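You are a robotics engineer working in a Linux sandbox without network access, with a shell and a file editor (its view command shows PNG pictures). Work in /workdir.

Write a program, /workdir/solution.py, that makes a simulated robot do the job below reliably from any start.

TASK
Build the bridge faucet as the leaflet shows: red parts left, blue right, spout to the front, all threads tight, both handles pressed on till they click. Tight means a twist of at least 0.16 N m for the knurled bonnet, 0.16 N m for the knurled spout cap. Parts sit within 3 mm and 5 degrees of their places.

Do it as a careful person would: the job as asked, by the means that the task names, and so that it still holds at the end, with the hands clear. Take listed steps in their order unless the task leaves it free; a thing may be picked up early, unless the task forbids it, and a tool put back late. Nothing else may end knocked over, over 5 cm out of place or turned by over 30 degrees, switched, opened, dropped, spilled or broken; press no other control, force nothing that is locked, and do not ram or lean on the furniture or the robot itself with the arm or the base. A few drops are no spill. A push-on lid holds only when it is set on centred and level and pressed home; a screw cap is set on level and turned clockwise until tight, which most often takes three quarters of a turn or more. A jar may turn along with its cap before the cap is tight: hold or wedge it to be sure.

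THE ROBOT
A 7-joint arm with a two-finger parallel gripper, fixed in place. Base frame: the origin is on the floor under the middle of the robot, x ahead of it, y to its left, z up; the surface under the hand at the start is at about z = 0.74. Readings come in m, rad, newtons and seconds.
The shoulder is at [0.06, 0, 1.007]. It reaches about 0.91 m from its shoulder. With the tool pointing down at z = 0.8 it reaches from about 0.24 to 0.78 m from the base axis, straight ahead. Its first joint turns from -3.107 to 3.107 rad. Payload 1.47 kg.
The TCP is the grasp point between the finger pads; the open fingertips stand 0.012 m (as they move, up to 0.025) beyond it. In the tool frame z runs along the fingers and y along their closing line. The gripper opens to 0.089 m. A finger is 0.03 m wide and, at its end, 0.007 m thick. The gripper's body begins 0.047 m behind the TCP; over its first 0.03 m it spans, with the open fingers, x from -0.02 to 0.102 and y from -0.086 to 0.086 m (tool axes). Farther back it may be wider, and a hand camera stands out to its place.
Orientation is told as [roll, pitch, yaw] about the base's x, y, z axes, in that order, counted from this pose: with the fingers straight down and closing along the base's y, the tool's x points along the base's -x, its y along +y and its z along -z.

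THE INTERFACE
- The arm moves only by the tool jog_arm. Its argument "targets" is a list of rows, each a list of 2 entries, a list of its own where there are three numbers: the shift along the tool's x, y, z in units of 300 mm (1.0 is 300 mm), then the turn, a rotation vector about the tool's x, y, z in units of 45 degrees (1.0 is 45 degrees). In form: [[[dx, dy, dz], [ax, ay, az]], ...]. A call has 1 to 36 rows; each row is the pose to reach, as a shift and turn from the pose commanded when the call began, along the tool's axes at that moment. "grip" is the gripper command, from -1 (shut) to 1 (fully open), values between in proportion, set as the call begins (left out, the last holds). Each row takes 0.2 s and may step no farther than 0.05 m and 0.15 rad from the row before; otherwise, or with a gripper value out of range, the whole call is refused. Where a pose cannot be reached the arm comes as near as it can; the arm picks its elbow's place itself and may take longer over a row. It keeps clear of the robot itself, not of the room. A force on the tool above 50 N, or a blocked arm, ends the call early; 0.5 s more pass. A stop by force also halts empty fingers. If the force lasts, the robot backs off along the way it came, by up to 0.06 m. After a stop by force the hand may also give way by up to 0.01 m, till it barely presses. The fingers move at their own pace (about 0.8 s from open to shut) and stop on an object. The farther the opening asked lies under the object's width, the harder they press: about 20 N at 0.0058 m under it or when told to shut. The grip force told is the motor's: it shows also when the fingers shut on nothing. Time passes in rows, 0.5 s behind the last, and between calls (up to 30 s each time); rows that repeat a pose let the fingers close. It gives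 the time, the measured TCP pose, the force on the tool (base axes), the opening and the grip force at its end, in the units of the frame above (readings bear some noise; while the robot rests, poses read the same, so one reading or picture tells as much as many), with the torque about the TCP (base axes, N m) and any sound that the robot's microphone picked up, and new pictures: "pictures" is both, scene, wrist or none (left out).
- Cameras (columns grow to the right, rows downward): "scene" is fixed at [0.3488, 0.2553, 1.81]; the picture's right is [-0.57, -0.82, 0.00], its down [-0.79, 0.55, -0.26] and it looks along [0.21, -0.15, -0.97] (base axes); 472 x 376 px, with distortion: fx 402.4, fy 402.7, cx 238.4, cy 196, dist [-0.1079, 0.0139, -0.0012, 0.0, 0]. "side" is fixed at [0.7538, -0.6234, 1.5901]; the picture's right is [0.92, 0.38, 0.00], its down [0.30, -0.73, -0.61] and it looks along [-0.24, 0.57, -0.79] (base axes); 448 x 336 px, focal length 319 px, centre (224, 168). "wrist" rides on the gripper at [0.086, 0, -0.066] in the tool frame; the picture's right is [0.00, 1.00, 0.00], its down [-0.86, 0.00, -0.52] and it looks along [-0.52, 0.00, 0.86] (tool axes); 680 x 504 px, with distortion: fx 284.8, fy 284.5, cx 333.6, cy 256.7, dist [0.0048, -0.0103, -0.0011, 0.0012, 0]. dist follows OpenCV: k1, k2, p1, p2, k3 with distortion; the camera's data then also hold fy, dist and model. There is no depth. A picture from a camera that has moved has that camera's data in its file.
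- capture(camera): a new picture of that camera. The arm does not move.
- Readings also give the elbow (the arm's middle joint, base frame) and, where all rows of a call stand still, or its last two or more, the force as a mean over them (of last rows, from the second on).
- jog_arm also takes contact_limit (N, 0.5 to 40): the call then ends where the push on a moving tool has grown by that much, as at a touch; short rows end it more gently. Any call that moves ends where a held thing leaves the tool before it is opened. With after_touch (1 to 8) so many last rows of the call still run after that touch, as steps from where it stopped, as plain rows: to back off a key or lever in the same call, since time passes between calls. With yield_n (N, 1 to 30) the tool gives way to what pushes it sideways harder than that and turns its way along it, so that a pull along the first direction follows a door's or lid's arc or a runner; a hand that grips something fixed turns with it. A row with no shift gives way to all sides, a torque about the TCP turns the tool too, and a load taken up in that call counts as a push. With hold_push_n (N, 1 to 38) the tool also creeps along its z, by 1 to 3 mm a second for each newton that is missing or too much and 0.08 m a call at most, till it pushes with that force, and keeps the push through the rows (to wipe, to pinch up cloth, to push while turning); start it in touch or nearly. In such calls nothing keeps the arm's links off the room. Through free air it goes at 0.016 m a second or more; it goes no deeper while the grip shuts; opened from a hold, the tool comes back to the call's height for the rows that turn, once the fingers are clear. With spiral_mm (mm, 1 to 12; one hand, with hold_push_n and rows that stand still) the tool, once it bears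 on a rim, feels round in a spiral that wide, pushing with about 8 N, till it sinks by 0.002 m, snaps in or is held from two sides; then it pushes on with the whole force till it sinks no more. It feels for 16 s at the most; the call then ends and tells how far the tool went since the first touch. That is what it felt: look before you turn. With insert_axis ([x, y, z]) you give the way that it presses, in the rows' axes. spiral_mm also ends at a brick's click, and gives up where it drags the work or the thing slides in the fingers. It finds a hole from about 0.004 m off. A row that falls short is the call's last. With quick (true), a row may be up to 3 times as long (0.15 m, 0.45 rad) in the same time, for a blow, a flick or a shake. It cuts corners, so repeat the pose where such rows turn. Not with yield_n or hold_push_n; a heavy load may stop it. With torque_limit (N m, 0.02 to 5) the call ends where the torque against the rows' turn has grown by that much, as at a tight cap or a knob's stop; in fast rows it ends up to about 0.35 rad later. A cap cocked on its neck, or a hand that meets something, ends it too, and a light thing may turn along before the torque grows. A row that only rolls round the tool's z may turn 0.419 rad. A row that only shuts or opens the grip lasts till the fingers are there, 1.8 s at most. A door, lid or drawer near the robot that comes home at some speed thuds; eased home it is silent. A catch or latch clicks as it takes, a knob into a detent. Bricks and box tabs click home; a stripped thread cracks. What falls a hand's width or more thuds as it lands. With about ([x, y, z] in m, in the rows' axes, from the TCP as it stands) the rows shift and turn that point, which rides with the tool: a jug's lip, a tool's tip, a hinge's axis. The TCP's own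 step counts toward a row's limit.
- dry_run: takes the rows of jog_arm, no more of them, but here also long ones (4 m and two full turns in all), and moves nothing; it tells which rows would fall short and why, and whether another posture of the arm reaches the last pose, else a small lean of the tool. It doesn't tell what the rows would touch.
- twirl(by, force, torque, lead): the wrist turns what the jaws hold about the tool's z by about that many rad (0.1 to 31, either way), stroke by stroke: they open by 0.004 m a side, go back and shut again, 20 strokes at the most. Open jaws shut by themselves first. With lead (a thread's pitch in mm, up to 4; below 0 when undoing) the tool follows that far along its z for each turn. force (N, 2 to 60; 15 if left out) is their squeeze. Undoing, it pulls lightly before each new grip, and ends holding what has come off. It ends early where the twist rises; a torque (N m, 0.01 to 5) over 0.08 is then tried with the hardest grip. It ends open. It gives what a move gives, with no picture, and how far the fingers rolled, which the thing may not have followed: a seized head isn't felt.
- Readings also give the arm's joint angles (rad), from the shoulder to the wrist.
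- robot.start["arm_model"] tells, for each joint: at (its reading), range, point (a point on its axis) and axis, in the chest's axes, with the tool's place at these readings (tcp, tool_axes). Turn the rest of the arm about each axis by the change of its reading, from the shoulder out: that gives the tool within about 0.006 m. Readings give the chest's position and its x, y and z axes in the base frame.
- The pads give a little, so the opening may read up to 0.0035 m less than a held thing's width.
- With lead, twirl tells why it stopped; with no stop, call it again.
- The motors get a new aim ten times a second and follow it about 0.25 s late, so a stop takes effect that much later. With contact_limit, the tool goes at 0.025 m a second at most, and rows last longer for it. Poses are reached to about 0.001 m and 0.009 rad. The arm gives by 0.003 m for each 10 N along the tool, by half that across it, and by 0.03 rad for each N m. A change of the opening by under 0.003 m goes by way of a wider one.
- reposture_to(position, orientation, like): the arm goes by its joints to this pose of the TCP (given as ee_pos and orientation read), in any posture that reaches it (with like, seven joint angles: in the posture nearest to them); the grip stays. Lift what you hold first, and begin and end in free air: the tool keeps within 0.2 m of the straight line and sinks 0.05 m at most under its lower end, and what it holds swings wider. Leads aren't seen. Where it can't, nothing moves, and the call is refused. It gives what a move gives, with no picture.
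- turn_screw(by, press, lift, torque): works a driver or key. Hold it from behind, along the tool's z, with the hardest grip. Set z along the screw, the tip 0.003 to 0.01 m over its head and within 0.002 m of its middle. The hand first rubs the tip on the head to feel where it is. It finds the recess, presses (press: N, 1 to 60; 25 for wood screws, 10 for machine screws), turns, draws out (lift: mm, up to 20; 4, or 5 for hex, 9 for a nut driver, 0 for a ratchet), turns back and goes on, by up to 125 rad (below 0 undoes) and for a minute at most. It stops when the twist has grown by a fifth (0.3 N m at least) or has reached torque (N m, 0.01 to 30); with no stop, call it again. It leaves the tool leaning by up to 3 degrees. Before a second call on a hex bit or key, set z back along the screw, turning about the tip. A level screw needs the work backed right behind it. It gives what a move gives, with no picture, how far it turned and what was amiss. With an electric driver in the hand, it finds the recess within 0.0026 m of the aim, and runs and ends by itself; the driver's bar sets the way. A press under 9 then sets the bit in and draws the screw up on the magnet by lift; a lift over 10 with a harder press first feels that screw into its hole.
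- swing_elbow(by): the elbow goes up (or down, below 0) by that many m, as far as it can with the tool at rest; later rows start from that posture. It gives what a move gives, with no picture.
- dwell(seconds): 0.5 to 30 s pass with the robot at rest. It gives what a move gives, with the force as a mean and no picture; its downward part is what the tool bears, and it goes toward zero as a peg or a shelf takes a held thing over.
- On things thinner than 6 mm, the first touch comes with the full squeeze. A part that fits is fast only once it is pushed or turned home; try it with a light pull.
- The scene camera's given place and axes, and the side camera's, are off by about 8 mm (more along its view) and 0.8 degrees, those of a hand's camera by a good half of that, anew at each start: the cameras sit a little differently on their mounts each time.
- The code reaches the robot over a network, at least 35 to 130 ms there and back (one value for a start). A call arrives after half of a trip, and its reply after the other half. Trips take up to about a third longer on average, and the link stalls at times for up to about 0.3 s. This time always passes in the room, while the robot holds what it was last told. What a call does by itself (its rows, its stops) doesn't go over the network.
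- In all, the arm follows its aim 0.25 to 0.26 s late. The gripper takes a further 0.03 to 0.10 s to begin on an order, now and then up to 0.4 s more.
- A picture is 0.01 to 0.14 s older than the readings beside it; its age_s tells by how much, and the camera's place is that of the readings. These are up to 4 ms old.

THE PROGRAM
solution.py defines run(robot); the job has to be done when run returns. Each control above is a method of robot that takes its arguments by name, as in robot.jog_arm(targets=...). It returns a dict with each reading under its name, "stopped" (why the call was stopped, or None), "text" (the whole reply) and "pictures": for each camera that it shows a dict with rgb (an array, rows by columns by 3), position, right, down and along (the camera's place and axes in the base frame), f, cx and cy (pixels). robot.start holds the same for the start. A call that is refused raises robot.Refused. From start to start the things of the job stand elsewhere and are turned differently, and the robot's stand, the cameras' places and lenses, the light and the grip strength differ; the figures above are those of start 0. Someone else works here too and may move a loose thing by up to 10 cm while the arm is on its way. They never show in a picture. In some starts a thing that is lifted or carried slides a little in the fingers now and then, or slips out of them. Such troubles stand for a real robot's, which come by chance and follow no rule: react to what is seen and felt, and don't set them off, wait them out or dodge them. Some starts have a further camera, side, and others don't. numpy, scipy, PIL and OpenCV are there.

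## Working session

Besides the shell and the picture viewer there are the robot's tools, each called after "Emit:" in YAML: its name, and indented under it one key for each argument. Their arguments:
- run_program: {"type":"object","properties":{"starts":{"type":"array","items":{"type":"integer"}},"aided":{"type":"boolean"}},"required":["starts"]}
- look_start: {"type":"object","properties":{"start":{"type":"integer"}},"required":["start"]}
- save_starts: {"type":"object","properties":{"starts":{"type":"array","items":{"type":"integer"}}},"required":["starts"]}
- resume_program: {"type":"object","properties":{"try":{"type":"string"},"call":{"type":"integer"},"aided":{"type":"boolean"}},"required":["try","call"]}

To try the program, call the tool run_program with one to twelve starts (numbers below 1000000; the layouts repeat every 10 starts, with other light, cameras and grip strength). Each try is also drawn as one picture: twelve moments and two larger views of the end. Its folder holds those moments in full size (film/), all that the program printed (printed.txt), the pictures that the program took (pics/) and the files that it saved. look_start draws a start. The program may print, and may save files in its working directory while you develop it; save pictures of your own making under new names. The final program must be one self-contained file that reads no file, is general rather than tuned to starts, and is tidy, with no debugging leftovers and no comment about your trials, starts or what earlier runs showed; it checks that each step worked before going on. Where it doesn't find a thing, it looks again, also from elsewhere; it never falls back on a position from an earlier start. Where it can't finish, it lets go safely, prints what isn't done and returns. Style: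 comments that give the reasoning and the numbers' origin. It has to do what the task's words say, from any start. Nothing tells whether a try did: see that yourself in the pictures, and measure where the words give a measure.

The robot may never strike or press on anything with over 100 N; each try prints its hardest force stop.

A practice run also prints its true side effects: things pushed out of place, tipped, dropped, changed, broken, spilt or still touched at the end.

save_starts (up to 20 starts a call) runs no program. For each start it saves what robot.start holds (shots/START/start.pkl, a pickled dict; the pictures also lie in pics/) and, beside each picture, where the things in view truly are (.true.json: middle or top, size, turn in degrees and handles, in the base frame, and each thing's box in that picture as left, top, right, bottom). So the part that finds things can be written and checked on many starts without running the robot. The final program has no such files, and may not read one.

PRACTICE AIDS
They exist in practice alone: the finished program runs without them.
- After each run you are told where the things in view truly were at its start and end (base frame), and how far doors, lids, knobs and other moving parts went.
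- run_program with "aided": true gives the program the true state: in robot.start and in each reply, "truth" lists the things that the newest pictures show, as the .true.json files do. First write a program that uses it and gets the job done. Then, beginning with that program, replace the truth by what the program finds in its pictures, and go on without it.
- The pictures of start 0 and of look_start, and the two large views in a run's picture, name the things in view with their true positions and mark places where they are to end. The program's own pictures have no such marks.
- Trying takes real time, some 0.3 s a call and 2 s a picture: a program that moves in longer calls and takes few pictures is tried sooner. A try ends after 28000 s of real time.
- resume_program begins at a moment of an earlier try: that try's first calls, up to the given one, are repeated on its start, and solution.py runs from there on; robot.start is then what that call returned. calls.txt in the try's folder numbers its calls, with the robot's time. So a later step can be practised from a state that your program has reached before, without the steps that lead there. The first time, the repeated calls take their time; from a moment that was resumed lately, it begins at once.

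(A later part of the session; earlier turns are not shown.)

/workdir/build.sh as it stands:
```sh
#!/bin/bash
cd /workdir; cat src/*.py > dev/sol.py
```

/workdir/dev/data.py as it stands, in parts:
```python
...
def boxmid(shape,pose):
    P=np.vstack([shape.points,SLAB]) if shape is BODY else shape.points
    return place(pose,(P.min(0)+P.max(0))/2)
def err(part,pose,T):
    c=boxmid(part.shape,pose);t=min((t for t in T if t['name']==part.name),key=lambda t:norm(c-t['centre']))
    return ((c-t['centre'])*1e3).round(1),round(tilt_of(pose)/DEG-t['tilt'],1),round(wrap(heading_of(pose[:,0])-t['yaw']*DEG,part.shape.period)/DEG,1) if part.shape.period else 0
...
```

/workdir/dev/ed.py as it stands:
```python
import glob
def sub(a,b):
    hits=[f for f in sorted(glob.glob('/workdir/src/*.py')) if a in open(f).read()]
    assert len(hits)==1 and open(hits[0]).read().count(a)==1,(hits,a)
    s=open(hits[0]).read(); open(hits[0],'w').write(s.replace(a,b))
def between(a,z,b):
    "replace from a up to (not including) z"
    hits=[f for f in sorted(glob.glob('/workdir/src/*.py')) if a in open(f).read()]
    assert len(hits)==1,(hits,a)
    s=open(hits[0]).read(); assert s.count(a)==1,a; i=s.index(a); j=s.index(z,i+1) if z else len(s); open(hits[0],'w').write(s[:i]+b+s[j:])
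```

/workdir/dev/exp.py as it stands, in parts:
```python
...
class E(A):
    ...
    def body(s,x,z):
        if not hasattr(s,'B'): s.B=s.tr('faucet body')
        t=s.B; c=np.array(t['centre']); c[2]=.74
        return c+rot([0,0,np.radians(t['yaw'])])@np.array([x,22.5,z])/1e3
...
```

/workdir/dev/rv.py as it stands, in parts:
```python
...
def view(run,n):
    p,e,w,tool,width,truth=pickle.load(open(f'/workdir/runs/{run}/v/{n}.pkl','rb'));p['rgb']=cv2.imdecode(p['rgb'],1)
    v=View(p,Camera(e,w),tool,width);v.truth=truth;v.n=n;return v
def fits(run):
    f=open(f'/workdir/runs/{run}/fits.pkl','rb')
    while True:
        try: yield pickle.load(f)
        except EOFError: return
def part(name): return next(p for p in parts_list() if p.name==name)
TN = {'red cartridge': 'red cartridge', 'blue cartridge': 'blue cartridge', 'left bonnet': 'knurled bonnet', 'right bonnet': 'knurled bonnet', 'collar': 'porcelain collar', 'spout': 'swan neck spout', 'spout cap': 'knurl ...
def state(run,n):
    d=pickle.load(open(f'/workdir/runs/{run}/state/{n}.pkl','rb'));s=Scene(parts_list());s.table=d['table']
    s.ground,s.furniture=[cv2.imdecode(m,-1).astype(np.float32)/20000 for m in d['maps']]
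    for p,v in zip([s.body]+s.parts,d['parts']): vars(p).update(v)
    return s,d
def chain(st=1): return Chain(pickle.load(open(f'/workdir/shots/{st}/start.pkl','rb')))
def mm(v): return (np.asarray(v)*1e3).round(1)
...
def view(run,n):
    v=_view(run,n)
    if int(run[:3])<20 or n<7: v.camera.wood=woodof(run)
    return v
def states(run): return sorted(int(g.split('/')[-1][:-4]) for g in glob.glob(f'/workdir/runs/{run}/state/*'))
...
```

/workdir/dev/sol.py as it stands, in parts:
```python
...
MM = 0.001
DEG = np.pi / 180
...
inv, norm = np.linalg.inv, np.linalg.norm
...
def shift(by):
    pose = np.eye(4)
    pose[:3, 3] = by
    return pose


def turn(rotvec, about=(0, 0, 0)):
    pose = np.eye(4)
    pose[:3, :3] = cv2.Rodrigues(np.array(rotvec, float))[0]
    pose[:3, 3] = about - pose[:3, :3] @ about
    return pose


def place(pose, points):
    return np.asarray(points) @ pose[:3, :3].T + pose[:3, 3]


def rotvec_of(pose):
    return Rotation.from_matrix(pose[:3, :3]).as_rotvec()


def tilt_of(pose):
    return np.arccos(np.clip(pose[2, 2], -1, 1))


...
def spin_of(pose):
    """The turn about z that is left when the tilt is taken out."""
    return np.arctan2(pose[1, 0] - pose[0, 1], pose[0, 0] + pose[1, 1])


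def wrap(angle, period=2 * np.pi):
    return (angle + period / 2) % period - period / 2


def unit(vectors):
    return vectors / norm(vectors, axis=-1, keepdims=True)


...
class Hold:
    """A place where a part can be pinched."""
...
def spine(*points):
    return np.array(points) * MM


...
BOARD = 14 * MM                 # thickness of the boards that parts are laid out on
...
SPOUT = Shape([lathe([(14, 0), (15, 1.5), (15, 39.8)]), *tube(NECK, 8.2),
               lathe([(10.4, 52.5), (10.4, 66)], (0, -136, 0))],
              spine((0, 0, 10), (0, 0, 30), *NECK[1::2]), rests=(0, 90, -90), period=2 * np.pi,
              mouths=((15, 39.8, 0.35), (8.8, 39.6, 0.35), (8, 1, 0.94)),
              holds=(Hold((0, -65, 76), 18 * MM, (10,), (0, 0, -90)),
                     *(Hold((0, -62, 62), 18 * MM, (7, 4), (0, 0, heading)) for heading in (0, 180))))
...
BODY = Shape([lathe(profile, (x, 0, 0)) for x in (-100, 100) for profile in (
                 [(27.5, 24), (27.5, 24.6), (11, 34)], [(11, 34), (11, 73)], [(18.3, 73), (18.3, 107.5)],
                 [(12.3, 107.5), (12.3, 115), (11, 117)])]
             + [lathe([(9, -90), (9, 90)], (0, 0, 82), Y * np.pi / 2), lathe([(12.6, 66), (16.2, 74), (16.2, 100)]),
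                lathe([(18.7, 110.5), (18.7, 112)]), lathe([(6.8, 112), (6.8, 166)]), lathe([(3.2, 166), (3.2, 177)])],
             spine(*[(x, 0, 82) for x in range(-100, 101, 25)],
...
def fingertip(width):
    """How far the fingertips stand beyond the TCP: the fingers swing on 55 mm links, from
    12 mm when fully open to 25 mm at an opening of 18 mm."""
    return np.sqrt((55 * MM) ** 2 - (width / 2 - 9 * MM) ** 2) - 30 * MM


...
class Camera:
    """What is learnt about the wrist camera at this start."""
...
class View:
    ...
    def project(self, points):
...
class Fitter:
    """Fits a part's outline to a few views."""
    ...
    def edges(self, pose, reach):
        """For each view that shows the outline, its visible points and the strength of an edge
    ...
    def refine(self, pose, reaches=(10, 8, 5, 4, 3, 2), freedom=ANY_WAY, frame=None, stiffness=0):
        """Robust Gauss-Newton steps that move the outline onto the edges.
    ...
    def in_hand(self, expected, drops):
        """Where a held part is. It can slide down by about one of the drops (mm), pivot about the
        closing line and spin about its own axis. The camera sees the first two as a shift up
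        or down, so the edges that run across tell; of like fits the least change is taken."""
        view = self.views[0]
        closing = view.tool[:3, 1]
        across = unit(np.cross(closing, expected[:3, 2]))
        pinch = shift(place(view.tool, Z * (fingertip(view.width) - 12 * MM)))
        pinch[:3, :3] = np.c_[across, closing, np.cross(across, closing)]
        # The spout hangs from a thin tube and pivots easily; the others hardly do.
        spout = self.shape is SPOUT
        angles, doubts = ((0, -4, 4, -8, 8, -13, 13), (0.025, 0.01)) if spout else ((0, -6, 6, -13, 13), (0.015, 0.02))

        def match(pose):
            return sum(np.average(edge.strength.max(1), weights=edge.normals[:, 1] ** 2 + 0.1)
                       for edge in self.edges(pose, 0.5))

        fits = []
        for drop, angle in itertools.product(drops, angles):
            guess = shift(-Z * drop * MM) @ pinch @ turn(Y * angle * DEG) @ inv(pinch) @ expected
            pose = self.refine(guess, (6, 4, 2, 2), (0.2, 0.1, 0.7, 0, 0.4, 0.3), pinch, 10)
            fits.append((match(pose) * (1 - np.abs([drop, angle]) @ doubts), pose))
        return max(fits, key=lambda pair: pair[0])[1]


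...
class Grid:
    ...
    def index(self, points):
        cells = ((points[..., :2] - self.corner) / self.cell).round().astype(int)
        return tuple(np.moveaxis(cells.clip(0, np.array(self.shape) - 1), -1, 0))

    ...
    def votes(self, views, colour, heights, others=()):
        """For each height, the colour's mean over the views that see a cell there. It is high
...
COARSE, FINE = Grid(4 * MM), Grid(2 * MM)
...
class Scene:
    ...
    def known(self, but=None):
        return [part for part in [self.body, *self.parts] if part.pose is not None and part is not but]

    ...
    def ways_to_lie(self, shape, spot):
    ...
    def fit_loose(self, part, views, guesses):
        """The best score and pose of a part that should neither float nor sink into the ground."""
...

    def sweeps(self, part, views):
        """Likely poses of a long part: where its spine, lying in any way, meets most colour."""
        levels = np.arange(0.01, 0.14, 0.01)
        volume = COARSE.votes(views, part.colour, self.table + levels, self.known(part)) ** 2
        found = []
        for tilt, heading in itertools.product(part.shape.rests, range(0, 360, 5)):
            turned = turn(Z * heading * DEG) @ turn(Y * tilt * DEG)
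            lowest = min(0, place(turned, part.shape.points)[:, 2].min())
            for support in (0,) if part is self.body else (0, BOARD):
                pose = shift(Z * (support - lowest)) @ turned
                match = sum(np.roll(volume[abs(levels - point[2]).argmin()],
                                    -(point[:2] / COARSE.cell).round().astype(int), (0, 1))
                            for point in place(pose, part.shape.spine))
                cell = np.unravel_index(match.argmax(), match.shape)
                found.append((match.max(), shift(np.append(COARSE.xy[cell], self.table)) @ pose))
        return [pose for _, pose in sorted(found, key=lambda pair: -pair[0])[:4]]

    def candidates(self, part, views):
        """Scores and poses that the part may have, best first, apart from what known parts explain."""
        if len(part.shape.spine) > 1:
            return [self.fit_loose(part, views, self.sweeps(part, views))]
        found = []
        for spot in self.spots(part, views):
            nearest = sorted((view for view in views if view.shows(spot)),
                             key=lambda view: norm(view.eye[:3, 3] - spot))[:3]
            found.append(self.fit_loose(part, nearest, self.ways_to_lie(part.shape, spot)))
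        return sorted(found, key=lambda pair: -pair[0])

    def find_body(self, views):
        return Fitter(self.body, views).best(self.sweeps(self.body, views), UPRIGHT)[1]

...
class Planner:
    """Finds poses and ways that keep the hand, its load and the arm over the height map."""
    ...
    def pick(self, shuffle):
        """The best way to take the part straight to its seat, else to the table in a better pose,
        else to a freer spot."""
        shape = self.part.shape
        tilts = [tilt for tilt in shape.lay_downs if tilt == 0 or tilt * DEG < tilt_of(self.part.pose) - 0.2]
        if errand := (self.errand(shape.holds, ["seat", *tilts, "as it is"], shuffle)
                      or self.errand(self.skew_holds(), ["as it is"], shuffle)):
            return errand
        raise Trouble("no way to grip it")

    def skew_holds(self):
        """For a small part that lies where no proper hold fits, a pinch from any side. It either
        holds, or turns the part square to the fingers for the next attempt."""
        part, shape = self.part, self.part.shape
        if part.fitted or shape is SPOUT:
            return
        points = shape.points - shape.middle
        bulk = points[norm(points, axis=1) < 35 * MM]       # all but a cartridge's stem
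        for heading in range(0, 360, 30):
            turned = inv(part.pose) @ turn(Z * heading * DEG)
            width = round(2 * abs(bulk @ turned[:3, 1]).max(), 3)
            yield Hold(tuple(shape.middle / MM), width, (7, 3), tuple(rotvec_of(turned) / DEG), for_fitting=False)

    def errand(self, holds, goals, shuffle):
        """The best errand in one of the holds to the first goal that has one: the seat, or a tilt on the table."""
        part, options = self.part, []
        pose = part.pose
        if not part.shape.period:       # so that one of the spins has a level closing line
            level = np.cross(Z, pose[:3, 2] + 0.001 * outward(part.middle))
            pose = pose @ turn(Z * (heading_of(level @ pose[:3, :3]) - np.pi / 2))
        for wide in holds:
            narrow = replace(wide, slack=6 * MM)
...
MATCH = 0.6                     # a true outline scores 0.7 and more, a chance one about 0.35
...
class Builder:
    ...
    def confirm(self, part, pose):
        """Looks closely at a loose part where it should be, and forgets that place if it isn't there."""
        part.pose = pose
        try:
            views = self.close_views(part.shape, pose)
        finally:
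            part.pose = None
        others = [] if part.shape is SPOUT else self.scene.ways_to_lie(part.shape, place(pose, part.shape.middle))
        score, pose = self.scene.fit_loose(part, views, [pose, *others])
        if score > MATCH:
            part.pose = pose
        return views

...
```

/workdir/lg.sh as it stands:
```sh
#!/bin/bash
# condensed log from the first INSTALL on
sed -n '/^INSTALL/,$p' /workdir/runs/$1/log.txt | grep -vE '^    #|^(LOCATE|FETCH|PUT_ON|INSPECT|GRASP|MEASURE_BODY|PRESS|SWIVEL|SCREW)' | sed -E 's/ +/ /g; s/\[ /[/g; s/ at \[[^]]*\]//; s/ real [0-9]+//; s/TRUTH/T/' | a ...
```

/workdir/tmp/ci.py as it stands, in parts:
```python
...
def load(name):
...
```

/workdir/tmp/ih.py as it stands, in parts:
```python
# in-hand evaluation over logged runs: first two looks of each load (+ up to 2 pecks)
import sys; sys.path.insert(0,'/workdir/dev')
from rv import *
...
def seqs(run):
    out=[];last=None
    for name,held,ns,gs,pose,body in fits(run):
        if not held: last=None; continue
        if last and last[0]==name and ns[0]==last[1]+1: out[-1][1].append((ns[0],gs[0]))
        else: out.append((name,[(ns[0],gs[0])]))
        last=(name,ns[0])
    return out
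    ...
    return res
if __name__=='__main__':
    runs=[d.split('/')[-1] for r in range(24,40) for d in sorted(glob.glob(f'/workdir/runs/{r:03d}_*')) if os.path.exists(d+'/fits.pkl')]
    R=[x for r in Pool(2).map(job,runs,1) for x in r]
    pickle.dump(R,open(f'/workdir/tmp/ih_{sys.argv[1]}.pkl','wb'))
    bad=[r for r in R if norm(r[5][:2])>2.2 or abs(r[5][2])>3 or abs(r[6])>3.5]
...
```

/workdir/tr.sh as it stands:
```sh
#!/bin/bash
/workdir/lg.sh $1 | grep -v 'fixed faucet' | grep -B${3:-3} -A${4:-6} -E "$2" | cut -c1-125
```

```bash
cd /workdir && cat > tmp/ih2.py <<'E'
import sys; sys.path.insert(0,'/workdir/dev'); sys.path.insert(0,'/workdir/tmp')
from ih import *
def job(run):
    res=[]
    for name,S in seqs(run):
        if name=='spout': continue
        p=part(name);grip=None
        for i,(n,e) in enumerate(S[:4]):
            v=view(run,n)
            if grip is None: grip=inv(e)@v.tool
            expected=v.tool@inv(grip)
            T=[t for t in v.truth if t['name']==TN[name]]
            if not T: continue
            t=min(T,key=lambda t:norm(boxmid(p.shape,expected)-t['centre']))
            tt=t['tilt'] if not(name=='collar' and t['tilt']>150) else 180-t['tilt']
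            F=Fitter(p,[v],held=True)
            closing=v.tool[:3,1];across=unit(np.cross(closing,expected[:3,2]))
            pinch=shift(place(v.tool,Z*(fingertip(v.width)-12*MM)));pinch[:3,:3]=np.c_[across,closing,np.cross(across,closing)]
            C=[]
            for drop,angle in itertools.product((0,-3,3,6,9,13),(0,-6,6,-13,13)):
                guess=shift(-Z*drop*MM)@pinch@turn(Y*angle*DEG)@inv(pinch)@expected
                pose=F.refine(guess,(6,4,2,2),(0.2,0.1,0.7,0,0.4,0.3),pinch,10)
                m=[sum(np.average(ed.strength.max(1),weights=ed.normals[:,1]**2+0.1) for ed in F.edges(pose,r)) for r in (0.5,1,1.5,2,3)]
                moved=norm(v.project(place(pose,p.shape.points))-v.project(place(expected,p.shape.points)),axis=1).max()
                C.append([drop,angle,*m,moved,*mm(boxmid(p.shape,pose)-t['centre']),tilt_of(pose)/DEG-tt])
            res.append((run,n,name,i,round(tilt_of(-grip)/DEG),np.array(C),np.array([*mm(boxmid(p.shape,expected)-t['centre']),tilt_of(expected)/DEG-tt])))
    return res
if __name__=='__main__':
    runs=[d.split('/')[-1] for r in range(19,40) for d in sorted(glob.glob(f'/workdir/runs/{r:03d}_*')) if os.path.exists(d+'/fits.pkl')]
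    R=[x for r in Pool(2).map(job,runs,1) for x in r]
    pickle.dump(R,open(f'/workdir/tmp/ih2.pkl','wb'))
E
time python3 tmp/ih2.py
cat > tmp/ih3.py <<'E'
import pickle,numpy as np,itertools
R=pickle.load(open('/workdir/tmp/ih2.pkl','rb'))
def cost(e): return np.sqrt(e[0]**2+e[1]**2+(e[2]/1.5)**2+(e[3]/2)**2)
def pick(r,k,dd,da,thr):
    C=r[5];C=C if r[3]<2 else C[C[:,0]<7];c=C[(C[:,2+k]*(1-abs(C[:,0])*dd-abs(C[:,1])*da)).argmax()]
    return c[8:] if c[7]>thr else r[6]
for lab,Q in (('carry',[r for r in R if r[3]<2]),('peck',[r for r in R if r[3]>=2])):
    base=np.array([cost(r[6]) for r in Q]);print(lab,len(Q),'no fit',(base>3).sum(),np.maximum(base-2.5,0).sum().round(1))
    out=[]
    for k,dd,da,thr in itertools.product(range(5),(0.005,.015,.025),(.01,.02,.03,.05),(3,5,7)):
        c=np.array([cost(pick(r,k,dd,da,thr)) for r in Q]);out.append((np.maximum(c-2.5,0).sum().round(1),(c>3).sum(),(c>base+.8).sum(),k,dd,da,thr))
    for o in sorted(out)[:8]+[o for o in out if o[3:]==(0,.015,.02,3)]: print(*o)
    for r in Q:
        if cost(r[6])>3.5: print(*r[:5],r[6].round(1),pick(r,*sorted(out)[0][3:]).round(1))
E
python3 tmp/ih3.py
```

```text
carry 764 no fit 20 49.0
20.1 8 5 0 0.005 0.05 5
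20.7 11 1 1 0.015 0.02 7
20.9 8 3 3 0.015 0.03 5
21.5 11 4 1 0.005 0.02 7
21.6 9 8 3 0.005 0.03 5
21.8 9 5 3 0.015 0.03 3
21.9 9 8 2 0.005 0.03 5
21.9 10 3 3 0.015 0.03 7
34.4 23 21 0 0.015 0.02 3
019_start22 122 red handle 0 10 [ 0.6  0.1  6.3 -0.5] [ 0.6  0.1 -0.3 -0.5]
019_start22 123 red handle 1 10 [ 0.8 -0.1  5.9 -1. ] [ 0.9 -0.1 -0.9 -1. ]
019_start27 24 blue cartridge 0 0 [ 0.1 -0.5  8.9  4.7] [-0.  -0.5  6.   4.4]
019_start27 25 blue cartridge 1 0 [ 0.8 -1.7 10.6 -4.7] [-1.  -1.5  1.4  0.5]
019_start30 129 blue handle 1 0 [ 3.2  4.   2.7 -0.6] [ 3.2  4.   2.7 -0.6]
025_start38 84 spout cap 1 90 [-2.   0.8  0.6 -8.9] [-2.   0.8  0.6 -8.9]
025_start45 15 red cartridge 0 0 [-0.7 -0.4  9.8  0.4] [-0.5 -0.5  0.6  0.3]
025_start45 16 red cartridge 1 0 [-2.3 -0.3  9.8 -0.5] [-2.1 -0.4 -3.2 -0.2]
027_start62 47 blue cartridge 0 40 [ 1.6 -7.5 -0.2  0.8] [  1.   -6.  -14.8  -5.3]
027_start62 48 blue cartridge 1 40 [-1.3 -1.5 -8.3  1. ] [-0.5  0.2 -3.8 -4.7]
027_start65 15 red cartridge 0 0 [ 0.5 -0.5 11.7  0.1] [ 0.5 -0.5 -1.2  0.1]
027_start68 16 red cartridge 1 0 [-0.9 -0.9  5.5  0.8] [-1.1 -0.9 -0.3  0.3]
peck 66 no fit 16 44.1
33.0 15 3 4 0.025 0.01 3
33.0 15 3 4 0.025 0.01 5
33.3 15 3 4 0.015 0.02 7
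33.6 15 3 4 0.005 0.02 7
34.3 15 3 4 0.025 0.02 7
34.4 15 3 4 0.005 0.02 5
34.4 15 3 4 0.015 0.02 5
34.6 15 3 4 0.015 0.02 3
40.4 20 10 0 0.015 0.02 3
019_start25 102 spout cap 2 0 [ 0.1  1.2  3.5 -4.9] [ 0.1  1.2 -1.8 -4.9]
019_start27 26 blue cartridge 2 0 [ 0.4 -1.3 11.1  5.5] [-3.6 -1.1  5.1  7.3]
019_start27 27 blue cartridge 3 0 [ 1.5 -0.5 11.3 11.6] [-2.4 -0.2 10.9  1.3]
019_start30 130 blue handle 2 0 [ 2.4  3.1  1.6 -9.6] [3.9 4.2 4.9 2.7]
019_start30 131 blue handle 3 0 [2.2 2.7 0.7 7.1] [2.2 2.7 3.4 7.2]
025_start38 85 spout cap 2 90 [-1.7  1.7 -0.3 -8.8] [-1.7  1.7 -0.3 -8.8]
025_start45 40 left bonnet 3 70 [ 0.  -2.6 -1.7  6. ] [ 0.  -2.6  1.5  6. ]
025_start45 112 red handle 2 0 [ 2.6 -0.1  0.7 -6.7] [ 3.5 -0.1  1.5 -0.6]
025_start45 113 red handle 3 0 [ 1.7 -0.9  1.2 -7.1] [ 3.6 -0.8  2.3  0. ]
026_start56 122 red handle 2 10 [-3.4 -0.5  2.9  0.2] [-3.2 -0.5 -1.6  0.6]
026_start56 123 red handle 3 10 [-2.3 -0.5  2.3 -8.6] [-3.3 -0.2 -1.2  2.6]
027_start62 49 blue cartridge 2 40 [-1.2 -1.5 -8.   1.4] [ 0.4  1.7 -2.1  1.5]
027_start62 50 blue cartridge 3 40 [-1.5 -1.4 -8.1  1. ] [ 0.1  1.9 -2.1  1.9]
027_start66 88 collar 2 0 [ -0.6   0.7  -0.4 -10.9] [-1.4  0.7 -2.  -5. ]
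real	2m20.061s
user	4m24.581s
sys	0m0.988s
```

```bash
cd /workdir && cp -r src tmp/src_027 && cat > tmp/e.py <<'E'
import sys; sys.path.insert(0,'/workdir/dev')
from ed import *
between('    def sweeps(self, part, views):','    def candidates(','''    def sweeps(self, part, views):
        """Likely poses of a long part: where its spine meets most colour. A spout that lies on its
        side may also be propped up at either end."""
        shape, levels = part.shape, np.arange(0.01, 0.14, 0.01)
        volume = COARSE.votes(views, part.colour, self.table + levels, self.known(part)) ** 2
        spots = COARSE.xy.reshape(-1, 2)[np.argsort(volume.max(0), axis=None)[-5000:]]
        found = []
        for tilt, support in itertools.product(shape.rests, (0,) if shape is BODY else (0, BOARD)):
            for roll, heading in itertools.product((0, 20, -20, 40, -40) if tilt else (0,), range(0, 360, 6)):
                pose = turn(Z * heading * DEG) @ turn(Y * tilt * DEG) @ turn(Z * roll * DEG)
                lowest = min(0, place(pose, shape.points)[:, 2].min())
                pose[:3, 3] = np.append(-place(pose, shape.spine[4])[:2], support - lowest)
                match = sum(volume[abs(levels - point[2]).argmin()][COARSE.index(spots + point[:2])]
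                            for point in place(pose, shape.spine))
                found.append((match.max(), shift(np.append(spots[match.argmax()], self.table)) @ pose))
        return [pose for _, pose in sorted(found, key=lambda pair: -pair[0])[:6]]

''')
sub("rests=(0, 90, -90), period=2 * np.pi,","rests=(0, 70, 90, 110, -70, -90, -110), period=2 * np.pi,")
between('        # The spout hangs from a thin tube','        fits = []','''        # The spout hangs from a thin tube and pivots easily. The others hardly do, and are so near
        # that their outlines are true only to 2 px.
        if self.shape is SPOUT:
            angles, doubts, reach = (0, -4, 4, -8, 8, -13, 13), (0.025, 0.01), 0.5
        else:
            angles, doubts, reach = (0, -6, 6, -13, 13), (0.015, 0.03), 2

        def match(pose):
            return sum(np.average(edge.strength.max(1), weights=edge.normals[:, 1] ** 2 + 0.1)
                       for edge in self.edges(pose, reach))

''')
between('        others = [] if part.shape is SPOUT else','        if score > MATCH:\n            part.pose = pose','''        guesses, middle = [pose], place(pose, part.shape.middle)
        if part.shape is not SPOUT:     # it may have rolled or tipped over
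            near = [spot for spot in self.scene.spots(part, views) if 3 * MM < norm((spot - middle)[:2]) < 0.03]
            guesses += [guess for spot in [middle, *near] for guess in self.scene.ways_to_lie(part.shape, spot)]
        score, pose = self.scene.fit_loose(part, views, guesses)
''')
sub('or self.errand(self.skew_holds(), ["as it is"], shuffle)):','or self.errand(self.skew_holds(), ["seat", "as it is"], shuffle)):')
between('    def skew_holds(self):','    def errand(','''    def skew_holds(self):
        """For a part that lies where no proper hold fits, a pinch from any side. The spout's neck is
        round; a small part is either held, or turned square to the fingers for the next attempt."""
        part, shape = self.part, self.part.shape
        points = shape.points - shape.middle
        bulk = points[norm(points, axis=1) < 35 * MM]       # all but a cartridge's stem
        for heading in () if part.fitted else range(0, 360, 30):
            if shape is SPOUT:
                yield from (replace(shape.holds[1], centre=(0, -62, z), turned=(0, 0, heading)) for z in (54, 76))
            else:
                turned = inv(part.pose) @ turn(Z * heading * DEG)
                width = round(2 * abs(bulk @ turned[:3, 1]).max(), 3)
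                yield Hold(tuple(shape.middle / MM), width, (7, 3), tuple(rotvec_of(turned) / DEG), for_fitting=False)

''')
E
python3 tmp/e.py && ./build.sh && cat > tmp/a.py <<'E'
import sys; sys.path.insert(0,'/workdir/dev')
from rv import *
r='027_start68'
s,d=state(r,584);p=s.parts[5];p.pose=None
for ns in [(118,119,120),range(121,127),range(134,140)]:
    V=[view(r,n) for n in ns];t=time.time()
    sc,pose=s.candidates(p,V)[0]
    T=[dict(t,name='spout') for v in V for t in v.truth if 'swan' in t['name']]
    print(round(sc,2),err(p,pose,T),round(time.time()-t,1),pose[2,:3].round(2))
p.pose=pose;t=time.time()
e=Planner(s,chain(8),p).pick(lambda:0);print(e.hold,e.to_seat,tilt_of(-e.there.path[-1])/DEG,time.time()-t)
r='027_start62'
for st,ns in ((150,(39,40,41)),(150,(43,44,45))):
    s,d=state(r,st);p=s.parts[1];p.pose=None;V=[view(r,n) for n in ns]
    T=[t for v in V for t in v.truth]
    sp=s.spots(p,V);print(mm(sp))
    sc,pose=s.fit_loose(p,V,s.ways_to_lie(p.shape,sp[0]));print(sc,err(p,pose,T))
E
python3 tmp/a.py
```

```text
1.0 (array([ 0.7, -1.3, -0.1]), np.float64(-0.9), np.float64(1.0)) 6.1 [0.9  0.44 0.02]
0.94 (array([ 1.1, -1.4, -0.8]), np.float64(-0.6), np.float64(0.8)) 6.8 [0.9  0.44 0.01]
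0.96 (array([ 1. , -1.2, -0.8]), np.float64(-0.9), np.float64(1.4)) 6.5 [0.9  0.44 0.02]
Hold(centre=(0, -62, 76), width=0.018000000000000002, depths=(7, 4), turned=(0, 0, 210), for_fitting=True, slack=0.016) True 39.22004384404099 3.29042649269104
[[456. -90. 776.]]
0.956591749601599 (array([-1.6, -0.6, -0.2]), np.float64(-0.0), 0)
[[496.   54.  753.9]]
0.9758188796841814 (array([-1.1,  0.4,  0.3]), np.float64(0.6), 0)
```

```bash
cd /workdir && cat tmp/ls.py; cat > tmp/sw.py <<'E'
import sys; sys.path.insert(0,'/workdir/dev')
from rv import *
from multiprocessing import Pool
def job(r):
    s,d=state(r,states(r)[0]);cam=Camera(*d['cam']);V=[view(r,n) for n in range(1,7)]
    for v in V: v.camera=cam
    B=s.body.pose;P=s.parts[5].pose
    for p in s.parts+[s.body]: p.pose=None
    b=s.find_body(V);s.body.pose=B
    sc,pose=s.candidates(s.parts[5],V)[0]
    return f'{r} body {mm(b[:3,3]-B[:3,3])} {wrap(spin_of(b@inv(B)),np.pi)/DEG:.1f} spout {sc:.2f} {norm(place(pose,SPOUT.spine)-place(P,SPOUT.spine),axis=1).max()*1e3 if P is not None else -1:.1f}'
runs=[d.split('/')[-1] for r in range(25,28) for d in sorted(glob.glob(f'/workdir/runs/{r:03d}_*'))]
for o in Pool(2).imap(job,runs): print(o)
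E
time python3 tmp/sw.py
```

```text
# offline learn_scene on saved survey views of runs; mosaic with map -> tmp/ls_RUN.png
import sys,glob; sys.path.insert(0,'/workdir/dev')
from rv import *
cv2.setNumThreads(1)
def learn(run,gain=1):
    s0,d=state(run,min(int(g.split('/')[-1][:-4]) for g in glob.glob(f'/workdir/runs/{run}/state/*')))
    A=[view(run,n) for n in range(1,11)];V=A[:6]
    if gain!=1:
        for v in A: v.rgb=(v.rgb*gain).clip(0,255).astype(np.uint8)
    cam=Camera(d['cam'][0],wood_of(V));T={}
    for v in A:
        v.camera=cam
        for t in v.truth: T[(t['name'],round(t['centre'][0],2),round(t['centre'][1],1))]=t
    T=list(T.values())
    s=Scene(parts_list());s.table=d['table']
    sc,pose=Fitter(s.body,A[6:]).best([s.find_body(V)],UPRIGHT);pose[2,3]=s.table;s.body.pose=pose;s.map_ground(V,calibrate(A)[1])
    o=f'{run} body {sc:.2f} {mm(pose[:2,3]-s0.body.pose[:2,3])} {wrap(spin_of(pose)-spin_of(s0.body.pose))/DEG:.1f}|'
    for p in sorted(s.parts,key=lambda p:(SPOUT,HANDLE,CARTRIDGE,BONNET,CAP,COLLAR).index(p.shape)):
        c=s.candidates(p,V);p.pose=next((q for sc,q in c if sc>MATCH),None)
        o+=f" {p.name.split()[-1][:3]} "+'/'.join(f'{sc*100:.0f}' for sc,_ in c[:2])
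        if c:
            e=err(replace(p,name=TN[p.name]),c[0][1],T)
            if norm(e[0])>6 or abs(e[1])>15: o+=f' !!{e[0]} {e[1]}'
    s.map_pegs(V);print(o,flush=True)
    P=np.dstack([FINE.xy,np.full(FINE.shape,s.table+BOARD)]);acc=0;w=0
    for v in V:
        u=v.project(P);m=sample(v.unhidden(),u)[...,None]/norm(P-v.eye[:3,3],axis=2)[...,None]**6;acc=acc+sample(v.rgb,u)*m;w=w+m
    im=(acc/(w+1e-9)).astype(np.uint8)[...,::-1].copy()
    H=s.heights();e=cv2.morphologyEx(np.minimum(H,s.table+.05),cv2.MORPH_GRADIENT,np.ones((2,2)))>.004;im[e]=(0,0,255)
    im[s.furniture>s.table+.06]//=2
    cv2.imwrite(f'/workdir/tmp/ls_{run}.png',im[60:460,125:825][::-1,::-1]);return s,A
if __name__=='__main__':
    for a in sys.argv[1:]: learn(a.split(':')[0],float((a+':1').split(':')[1]))
025_start33 body [-0.  -0.3  0.2] -0.0 spout 1.02 0.2
025_start34 body [-0.1 -0.1  0.2] 0.1 spout 0.93 0.1
025_start35 body [ 0.  0. -0.] -0.0 spout 1.06 0.1
025_start36 body [ 0.1 -0.2 -0.2] 0.1 spout 1.03 0.1
025_start37 body [0.1 0.1 0.1] 0.1 spout 1.08 0.2
025_start38 body [-0.3 -0.1  0.1] -0.1 spout 1.06 0.2
025_start39 body [0.1 0.  0.3] -0.0 spout 1.03 0.1
025_start40 body [-0.   0.3 -0.1] 0.0 spout 1.05 0.1
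025_start41 body [ 0.2 -0.1  0. ] -0.1 spout 1.05 0.2
025_start42 body [-0.3 -0.1 -0.1] 0.1 spout 1.04 0.1
025_start45 body [ 0.2 -0.1 -0.2] -0.1 spout 1.00 0.2
025_start47 body [0.  0.  0.1] 0.1 spout 1.07 0.1
026_start50 body [-0.1 -0.2  0.1] 0.1 spout 1.03 0.0
026_start51 body [-0.  0. -0.] -0.0 spout 1.10 0.1
026_start52 body [-0.1 -0.2 -0.1] -0.1 spout 1.06 0.1
026_start53 body [-0.   0.   0.2] -0.0 spout 1.05 0.1
026_start54 body [ 0.1  0.1 -0. ] -0.0 spout 1.07 0.1
026_start56 body [ 0.  -0.1 -0. ] 0.1 spout 1.02 0.1
026_start57 body [-0.  -0.   0.3] 0.0 spout 1.04 0.1
026_start59 body [0.5 0.  0.1] -0.2 spout 0.99 0.1
027_start60 body [0.  0.  0.1] 0.1 spout 1.06 0.1
027_start61 body [ 0.1 -0.2 -0.1] -0.1 spout 1.05 0.1
027_start62 body [ 0.2 -0.1  0.3] -0.2 spout 1.01 0.1
027_start63 body [ 0.2 -0.1  0.1] -0.0 spout 1.04 0.1
027_start64 body [-0. -0. -0.] 0.0 spout 1.07 0.0
027_start65 body [ 0.2 -0.   0.3] -0.0 spout 1.04 0.2
027_start66 body [ 0.2 -0.1  0. ] 0.1 spout 0.99 0.1
027_start68 body [-0.   0.1 -0.2] -0.1 spout 1.08 0.3
real	1m50.303s
user	3m36.606s
sys	0m0.787s
```

```bash
cd /workdir && ./tr.sh 027_start64 "no way to grip" 8 12 | cut -c1-150; echo ------; ./tr.sh 027_start61 "DROP spout" 2 30; grep -h -B6 -A3 "TROUBLE reposture" runs/027_start63/log.txt runs/026_start50/log.txt | cut -c1-330
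```

```text
9; held v115 0.00 tilt 1.6 T d[0.1 2. 27.8] tilt 5 dyaw -1.9 moved [-0.1 0.1 0.1] -0.1
DROP spout
TROUBLE it slipped in the fingers or out of them
RECOVER #606
INSTALL #619 spout
 loose spout v[120, 121, 122] -0.14 tilt 6.8 T d[-31.7 104.1 51.4] tilt 88 dyaw -40.6
 loose spout v[120, 121, 122] 0.89 tilt 87.7 T d[-0.5 2.8 0. ] tilt 88 dyaw -4.0
 loose spout v[123, 124, 125] 0.90 tilt 87.6 T d[0. 2.5 -0.5] tilt 88 dyaw -4.0
TROUBLE no way to grip it
RECOVER #636
INSTALL #648 spout
 loose spout v[130, 131, 132] 0.94 tilt 87.3 T d[-0.1 2.6 -0.4] tilt 88 dyaw -6.0
 pick hold 1/6 slant 100 grip [-22.2 -62. 67.2] tooltilt 16 then 87
4;LAY_DOWN #665
 loose spout v[134, 135, 136] 0.94 tilt 93.6 T d[-1.1 2.3 -0.8] tilt 93 dyaw 5.0
 pick hold 1/16 slant 40 grip [-18.5 -62. 70. ] tooltilt 54 then None
3; held v138 0.00 tilt 94.3 T d[-1.2 1.7 -1.1] tilt 93 dyaw -1.8 moved [0.8 0.1 -0.2] 0.3
 held v139 0.00 tilt 0.1 T d[-0.1 0.2 -2. ] tilt 1 dyaw 0.7 moved [0.4 0. -0. ] 0.2 seat [-0. 0.2 228. ] spin -0.1
 sink #695-797 aside [0. -0.4] foot [-0.3 0.4 127. ] push [-0.7 -1.5 3.3]
 fixed spout v[140, 141, 142] 0.87 tilt 1.9 T d[0.3 1.4 -2.5] tilt 2 dyaw 0.2 seat [-0.2 0.1 126.3] spin 1.4
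 pick hold 0/16 slant 0 grip [-0. -65. 91.] tooltilt 2 then None
------
 pick hold 0/16 slant 0 grip [-0. -65. 91.] tooltilt 2 then None
1; held v75 0.00 tilt 5.4 T d[1. 0.2 -1.1] tilt 2 dyaw -1.0 moved [3.9 0.3 -3.8] 3.0
DROP spout
TROUBLE it slipped in the fingers or out of them
RECOVER #377
INSTALL #391 spout
 loose spout v[80, 81, 82] 0.01 tilt 5.0 T d[-35.1 68. 46. ] tilt 93 dyaw -122.7
 loose spout v[80, 81, 82] 0.93 tilt 92.9 T d[0.3 0.1 0.8] tilt 93 dyaw 5.8
 loose spout v[83, 84, 85] 0.95 tilt 92.8 T d[0.3 -0.1 -0.3] tilt 93 dyaw -3.1
 pick hold 1/16 slant 70 grip [-20. -62. 59.7] tooltilt 23 then 93
1;LAY_DOWN #414
TROUBLE it slipped in the fingers or out of them
RECOVER #415
INSTALL #429 spout
 loose spout v[91, 92, 93] -0.02 tilt 9.1 T d[-7.6 7.2 41.7] tilt 93 dyaw -122.1
 loose spout v[91, 92, 93] 0.95 tilt 92.7 T d[0.8 0.5 0.2] tilt 93 dyaw -9.7
 loose spout v[94, 95, 96] 0.96 tilt 93.0 T d[0.4 0.8 0.2] tilt 93 dyaw -3.8
 pick hold 1/16 slant 70 grip [-20. -62. 59.7] tooltilt 23 then 93
7;TROUBLE it slipped in the fingers or out of them
RECOVER #457
INSTALL #473 spout
 loose spout v[102, 103, 104] -0.09 tilt 11.6 T d[0.1 0.9 40.2] tilt 93 dyaw -131.1
 loose spout v[102, 103, 104] 0.96 tilt 92.7 T d[-0.1 -0.3 -0.1] tilt 93 dyaw -15.2
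 loose spout v[105, 106, 107] 0.96 tilt 92.7 T d[-0.1 -0.1 0. ] tilt 93 dyaw -11.4
 pick hold 1/16 slant 70 grip [-20. -62. 59.7] tooltilt 23 then 93
2;LAY_DOWN #497
 loose spout v[109, 110, 111] 0.97 tilt 89.0 T d[0.1 -2.2 -0.5] tilt 90 dyaw 9.2
 pick hold 1/16 slant 30 grip [-16.8 -62. 73.1] tooltilt 59 then None
2; held v113 0.00 tilt 88.9 T d[-0.4 -2. -0.5] tilt 89 dyaw 7.6 moved [0.8 0.1 0.1] 0.3
 held v114 0.00 tilt 0.2 T d[1.3 -0.6 -2.3] tilt 0 dyaw 0.3 moved [0.5 0. 0. ] 0.2 seat [1.2 0. 226.1] spin 0.3
 sink #527-629 aside [0. -0.4] foot [0.2 0.2 126.7] push [-0.8 0.5 2.3]
 fixed spout v[115, 116, 117] 0.88 tilt 2.2 T d[0.9 -0.9 -2.4] tilt 2 dyaw -0.2 seat [-0.1 0.8 126.3] spin 3.8
 pick hold 0/16 slant 0 grip [-0. -65. 91.] tooltilt 2 then None
--
 pick hold 0/16 slant 0 grip [-0. 0. 27.7] tooltilt 0 then None
1; held v128 0.00 tilt 0.6 T d[0.5 -0.2 0. ] tilt 0 moved [0.1 -0. 0.2] 0.2
DROP spout cap
TROUBLE it slipped in the fingers or out of them
RECOVER #698
INSTALL #713 spout cap
 loose spout cap v[133, 134, 135] 0.03 tilt 0.0 T d[154.9 -84.6 27.9] tilt 114
 loose spout cap v[135, 133, 134] 1.01 tilt 114.8 T d[1.5 -0. -0.8] tilt 114
 loose spout cap v[136, 137, 138] 0.98 tilt 114.5 T d[1.5 -0.2 -0.7] tilt 114
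 pick hold 0/16 slant 110 grip [-13.6 0. -4.5] tooltilt 15 then 114
1;LAY_DOWN #734
 loose spout cap v[140, 141, 142] 0.98 tilt 114.2 T d[0.9 -0.6 -0.1] tilt 114
 pick hold 0/16 slant 90 grip [-20.7 0. 19. ] tooltilt 24 then None
3; held v144 0.00 tilt 114.3 T d[1.4 -0.2 0.1] tilt 114 moved [0.1 0. -0. ] 0.1
 held v145 0.00 tilt 0.4 T d[1.1 -1.5 -0.3] tilt 1 moved [0.1 0. -0.1] 0.2 seat [2. -1.5 317.8]
12; fixed spout cap v[146, 147, 148] 0.66 tilt 0.8 T d[0.8 -1.1 -0.8] tilt 0 seat [-0.1 -0.4 170.2]
0;1;0;0;4;4;1;2;3; tighten 6 0.24 grip 27.6
 fixed spout cap v[153, 154, 155] 0.66 tilt 0.2 T d[0.7 -0.9 -0.2] tilt 0 seat [-0.4 0. 166.9]
INSTALL #874 red handle
 loose red handle v[156, 157, 158] 0.97 tilt 0.0 T d[0.8 -1.1 0.2] tilt 0 dyaw 0.3
 pick hold 0/16 slant 0 grip [-0. 0. 30.9] tooltilt 0 then None
2; held v160 0.00 tilt 0.3 T d[0.8 -0.4 0. ] tilt 1 dyaw -0.0 moved [0. 0. 0.5] 0.1
DROP red handle
TROUBLE it slipped in the fingers or out of them
RECOVER #895
INSTALL #910 red handle
 loose red handle v[165, 166, 167] 0.95 tilt 0.0 T d[1.3 -0.7 0.2] tilt 0 dyaw -0.2
 pick hold 0/16 slant 0 grip [-0. 0. 30.9] tooltilt 0 then None
0; held v169 0.00 tilt 0.2 T d[0.8 -0.5 -0.8] tilt 1 dyaw -0.3 moved [0.1 0. 0.9] 0.1
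 held v170 0.00 tilt 0.2 T d[-0. -0.6 -1. ] tilt 1 dyaw -0.2 moved [0.2 0. 1. ] 0.2 seat [-0.4 -0.3 191.9] spin -0.1
4; fixed red handle v[171, 172, 173] 0.98 tilt 0.3 T d[1.1 -0.6 -0.2] tilt 0 dyaw 0.4 seat [-0.3 -0.3 152.6] spin -0.4
INSTALL #947 blue handle
 loose blue handle v[174, 175, 176] 0.97 tilt 0.0 T d[0.9 -1.2 0.2] tilt 0 dyaw -0.3
PUT_ON #134 real 366
    #135 266.3 jog_1 {'pictures': 'wrist'} [ 401.  -159.2   67.2] F [0.28, 0.28, -0.47] [0.0, 0.02, 0.01] w 0.0096 21.9 q357 [ 0.04  0.64 -2.59]  
  held v37 0.00 tilt 90.8 TRUTH d[ 0.8 -1.1 -0.2] tilt 90 moved [0.1 0.  0. ] 0.1
    #136 268.0 jog_4  [ 399.9 -158.4  151.3] F [-0.1, 0.0, -0.4] [-0.02, -0.04, 0.0] w 0.0096 22.2 q357 [ 0.02  0.6  -2.47]  
    #137 270.9 repo0  [ 464.8 -182.1  124.3] F [-0.1, 0.0, 0.0] [0.02, 0.01, 0.01] w 0.0096 21.7 q357 [ 0.1   0.48 -0.68]  
    #138 273.7 repo0  [ 551.1 -169.7  157.8] F [-0.2, 1.1, 0.2] [-0.02, -0.02, -0.01] w 0.0096 21.9 q357 [0.41 0.35 1.13]  
TROUBLE reposture_to was refused: it found no way there; nothing moved
RECOVER #138 real 378
    #139 275.0 jog_3  [ 551.1 -169.8  157.8] F [-0.05, 0.04, -0.34] [-0.05, 0.01, 0.0] w 0.0096 22.0 q357 [0.41 0.35 1.13]  
LAY_DOWN #139 real 379
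--
    #654 1153.4 jog_1  [418.3 422.1  30.3] F [-0.1, 0.0, 0.0] [-0.03, -0.02, -0.03] w 0.0453 0.0 q357 [-0.04 -0.42 -1.7 ]  
  steer 1 [ 0.2 -0.3  0.9]
    #655 1154.6 jog_1 {'grip': -1.0} [418.3 422.3  30.5] F [-0.12, 0.38, -0.05] [0.03, 0.02, 0.04] w 0.0297 28.2 q357 [-0.04 -0.42 -1.7 ]  
    #656 1157.5 jog_11 {'contact_limit': 12} [418.3 423.5  79. ] F [-0.3, -0.7, -1.0] [-0.02, -0.01, 0.01] w 0.0297 28.0 q357 [-0.   -0.39 -1.74]  
LAY_DOWN #656 real 1450
    #657 1159.0 jog_4  [416.7 424.5 150. ] F [0.9, -0.5, -1.5] [0.02, 0.02, 0.02] w 0.0297 27.7 q357 [ 0.03 -0.35 -1.79]  
TROUBLE reposture_to was refused: it found no way there; nothing moved
RECOVER #657 real 1453
    #658 1160.5 jog_3  [416.7 424.7 149.9] F [0.08, -0.18, -1.11] [0.02, 0.02, -0.02] w 0.0297 27.4 q357 [ 0.03 -0.35 -1.79]  
LAY_DOWN #658 real 1454
```

```bash
cd /workdir && cat cl.sh; ./cl.sh 027_start61 411 416; ./cl.sh 027_start61 454 458; ./cl.sh 027_start61 494 502; echo; ./cl.sh 027_start64 596 606; grep -n "^ *41[3-5]\b\|^ *45[67]\b" runs/027_start61/calls.txt | cut -c1-400
```

```text
#!/bin/bash
# calls a..b of a run
awk -v a=$2 -v b=$3 '/^    #/{n=substr($1,2)+0; if(n>=a&&n<=b) print}' /workdir/runs/$1/log.txt | sed -E "s/ +/ /g; s/\[ /[/g; s/q357 \[[^]]*\]//; s/'contact_limit': /cl/; s/'pictures': 'wrist'/pic/; s/'grip': /g/; s/'torque_limit': /tl/; s/STOP stopped in /STOP /; s/: the force on the tool changed.*//; s/,//g" | cut -c1-170
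 #411 875.5 jog_11 {cl8} [552.2 -367.2 49.4] F [-0.3 -0.1 0.5] [0.0 0.01 -0.01] w 0.0341 0.1  
 #412 876.4 jog_1 [552.4 -367.1 47.3] F [-0.1 0.4 -0.5] [-0.01 0.0 0.01] w 0.0341 0.0  
 #413 877.6 jog_1 {g-1.0} [552.2 -367.3 47.5] F [-0.22 -0.36 0.38] [-0.04 0.08 0.01] w 0.0182 28.5  
 #414 880.7 jog_12 {cl12} [551.6 -366.9 100.6] F [-0.3 -0.6 -2.4] [0.02 -0.02 -0.03] w 0.0182 27.8  
 #415 883.0 jog_7 [538.7 -358. 221.8] F [0.2 0.3 0.4] [0.05 -0.02 0.0] w 0.0 22.2  STOP row 7: the held thing left the tool; the commande HEARD thud
 #416 884.3 jog_3 [538.8 -358. 221.5] F [0.14 -0.09 0.03] [0.0 0.0 -0.01] w 0.0 23.0  
 #454 950.0 jog_1 [550.6 -358.4 47.4] F [-0.2 -0.9 0.1] [0.03 -0.01 -0.01] w 0.0339 0.0  
 #455 950.9 jog_1 [551.5 -359.2 46.5] F [0.1 -0.1 0.2] [0.0 -0.04 -0.01] w 0.0339 0.0  
 #456 952.3 jog_1 {g-1.0} [551.6 -359.5 46.8] F [0.18 -0.38 0.27] [-0.02 0.04 0.02] w 0.0177 28.1  
 #457 954.9 jog_12 {cl12} [549.9 -359.1 86.4] F [0.2 0.0 0.1] [0.01 0.0 0.02] w 0.0 22.7  STOP row 11: the held thing left the tool; the command 
 #458 956.2 jog_3 [550.1 -359.2 86.8] F [0.13 0.2 0.07] [-0.01 -0.01 0.01] w 0.0 22.7  
 #494 1024.9 jog_1 [549.7 -356. 47.7] F [-0.5 -0.4 -1.1] [0.06 0.0 0.01] w 0.0336 0.1  
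 #495 1025.8 jog_1 [550.5 -356.6 47.8] F [0.6 -0.3 -0.4] [0.01 0.0 -0.02] w 0.0336 0.0  
 #496 1027.0 jog_1 {g-1.0} [550.3 -356.7 47.7] F [0.15 -0.15 -0.07] [-0.01 0.05 0.04] w 0.0179 28.1  
 #497 1030.1 jog_12 {cl12} [550.8 -355.5 100.6] F [0.0 -0.5 -2.6] [0.01 -0.05 -0.01] w 0.0179 27.8  
 #498 1032.2 jog_7 [538.4 -346.9 220.2] F [0.3 0.1 -2.8] [0.01 0.01 -0.03] w 0.0179 28.2  
 #499 1034.1 repo0 [589.9 30.1 226.9] F [-0.7 -0.1 -3.7] [0.04 -0.03 0.06] w 0.0179 28.0  
 #500 1035.8 repo0 [394.5 302.1 220.2] F [-0.5 -0.6 -3.0] [0.0 -0.03 -0.03] w 0.0179 27.4  
 #501 1038.0 jog_8 [395.8 302.1 82.7] F [0.1 -0.4 -2.6] [0.0 0.01 -0.01] w 0.0179 28.4  
 #502 1039.9 jog_6 {cl8} [396.3 302.4 53.8] F [-0.6 0.6 -2.3] [-0.05 -0.06 0.0] w 0.0179 27.6  

 #596 1151.6 jog_1 [555. -453.8 103.1] F [-0.8 -1.1 -0.7] [-0.02 0.02 0.04] w 0.0336 0.0  
 #597 1152.3 jog_1 [555.4 -452. 102.8] F [0.6 0.0 -0.2] [0.03 0.0 0.01] w 0.0336 0.1  
 #598 1153.1 jog_1 [554.7 -453.8 104.4] F [-0.5 0.1 0.3] [-0.01 -0.03 -0.01] w 0.0336 0.0  
 #599 1153.9 jog_1 [555.1 -452.2 103.3] F [0.4 -0.4 0.5] [0.0 0.04 0.02] w 0.0336 0.1  
 #600 1155.0 jog_1 {g-1.0} [554.8 -452.5 103.6] F [0.24 -0.01 -0.18] [0.05 -0.02 -0.02] w 0.0179 27.8  
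 #601 1159.0 jog_17 {cl12} [555.3 -452.8 180.2] F [1.7 0.3 -3.7] [0.02 0.0 0.01] w 0.0179 27.8  
 #602 1159.8 jog_1 {pic} [555.2 -452.8 180.7] F [0.19 -0.47 -2.8] [0.0 0.01 -0.03] w 0.0179 28.2  
 #603 1162.1 jog_4 [550.1 -449.8 243.1] F [-0.6 0.3 -2.0] [0.02 0.01 -0.02] w 0.0179 27.5  
 #604 1163.8 jog_4 [551.2 -448.6 274.5] F [0.0 0.0 -3.0] [0.09 -0.03 0.02] w 0.0179 27.6  
 #605 1164.8 jog_1 {g-0.42} [551.1 -448.9 274.7] F [-0.02 -0.1 -0.49] [0.0 0.01 0.0] w 0.0258 0.2  HEARD thud
 #606 1166.0 jog_1 {g-1.0} [551.1 -448.8 274.6] F [0.27 -0.07 -0.12] [0.0 0.03 -0.04] w 0.0 22.4  
413:413 877.6 s jog_arm
414:414 880.7 s jog_arm
415:415 883.0 s jog_arm
456:456 952.3 s jog_arm
457:457 954.9 s jog_arm
```

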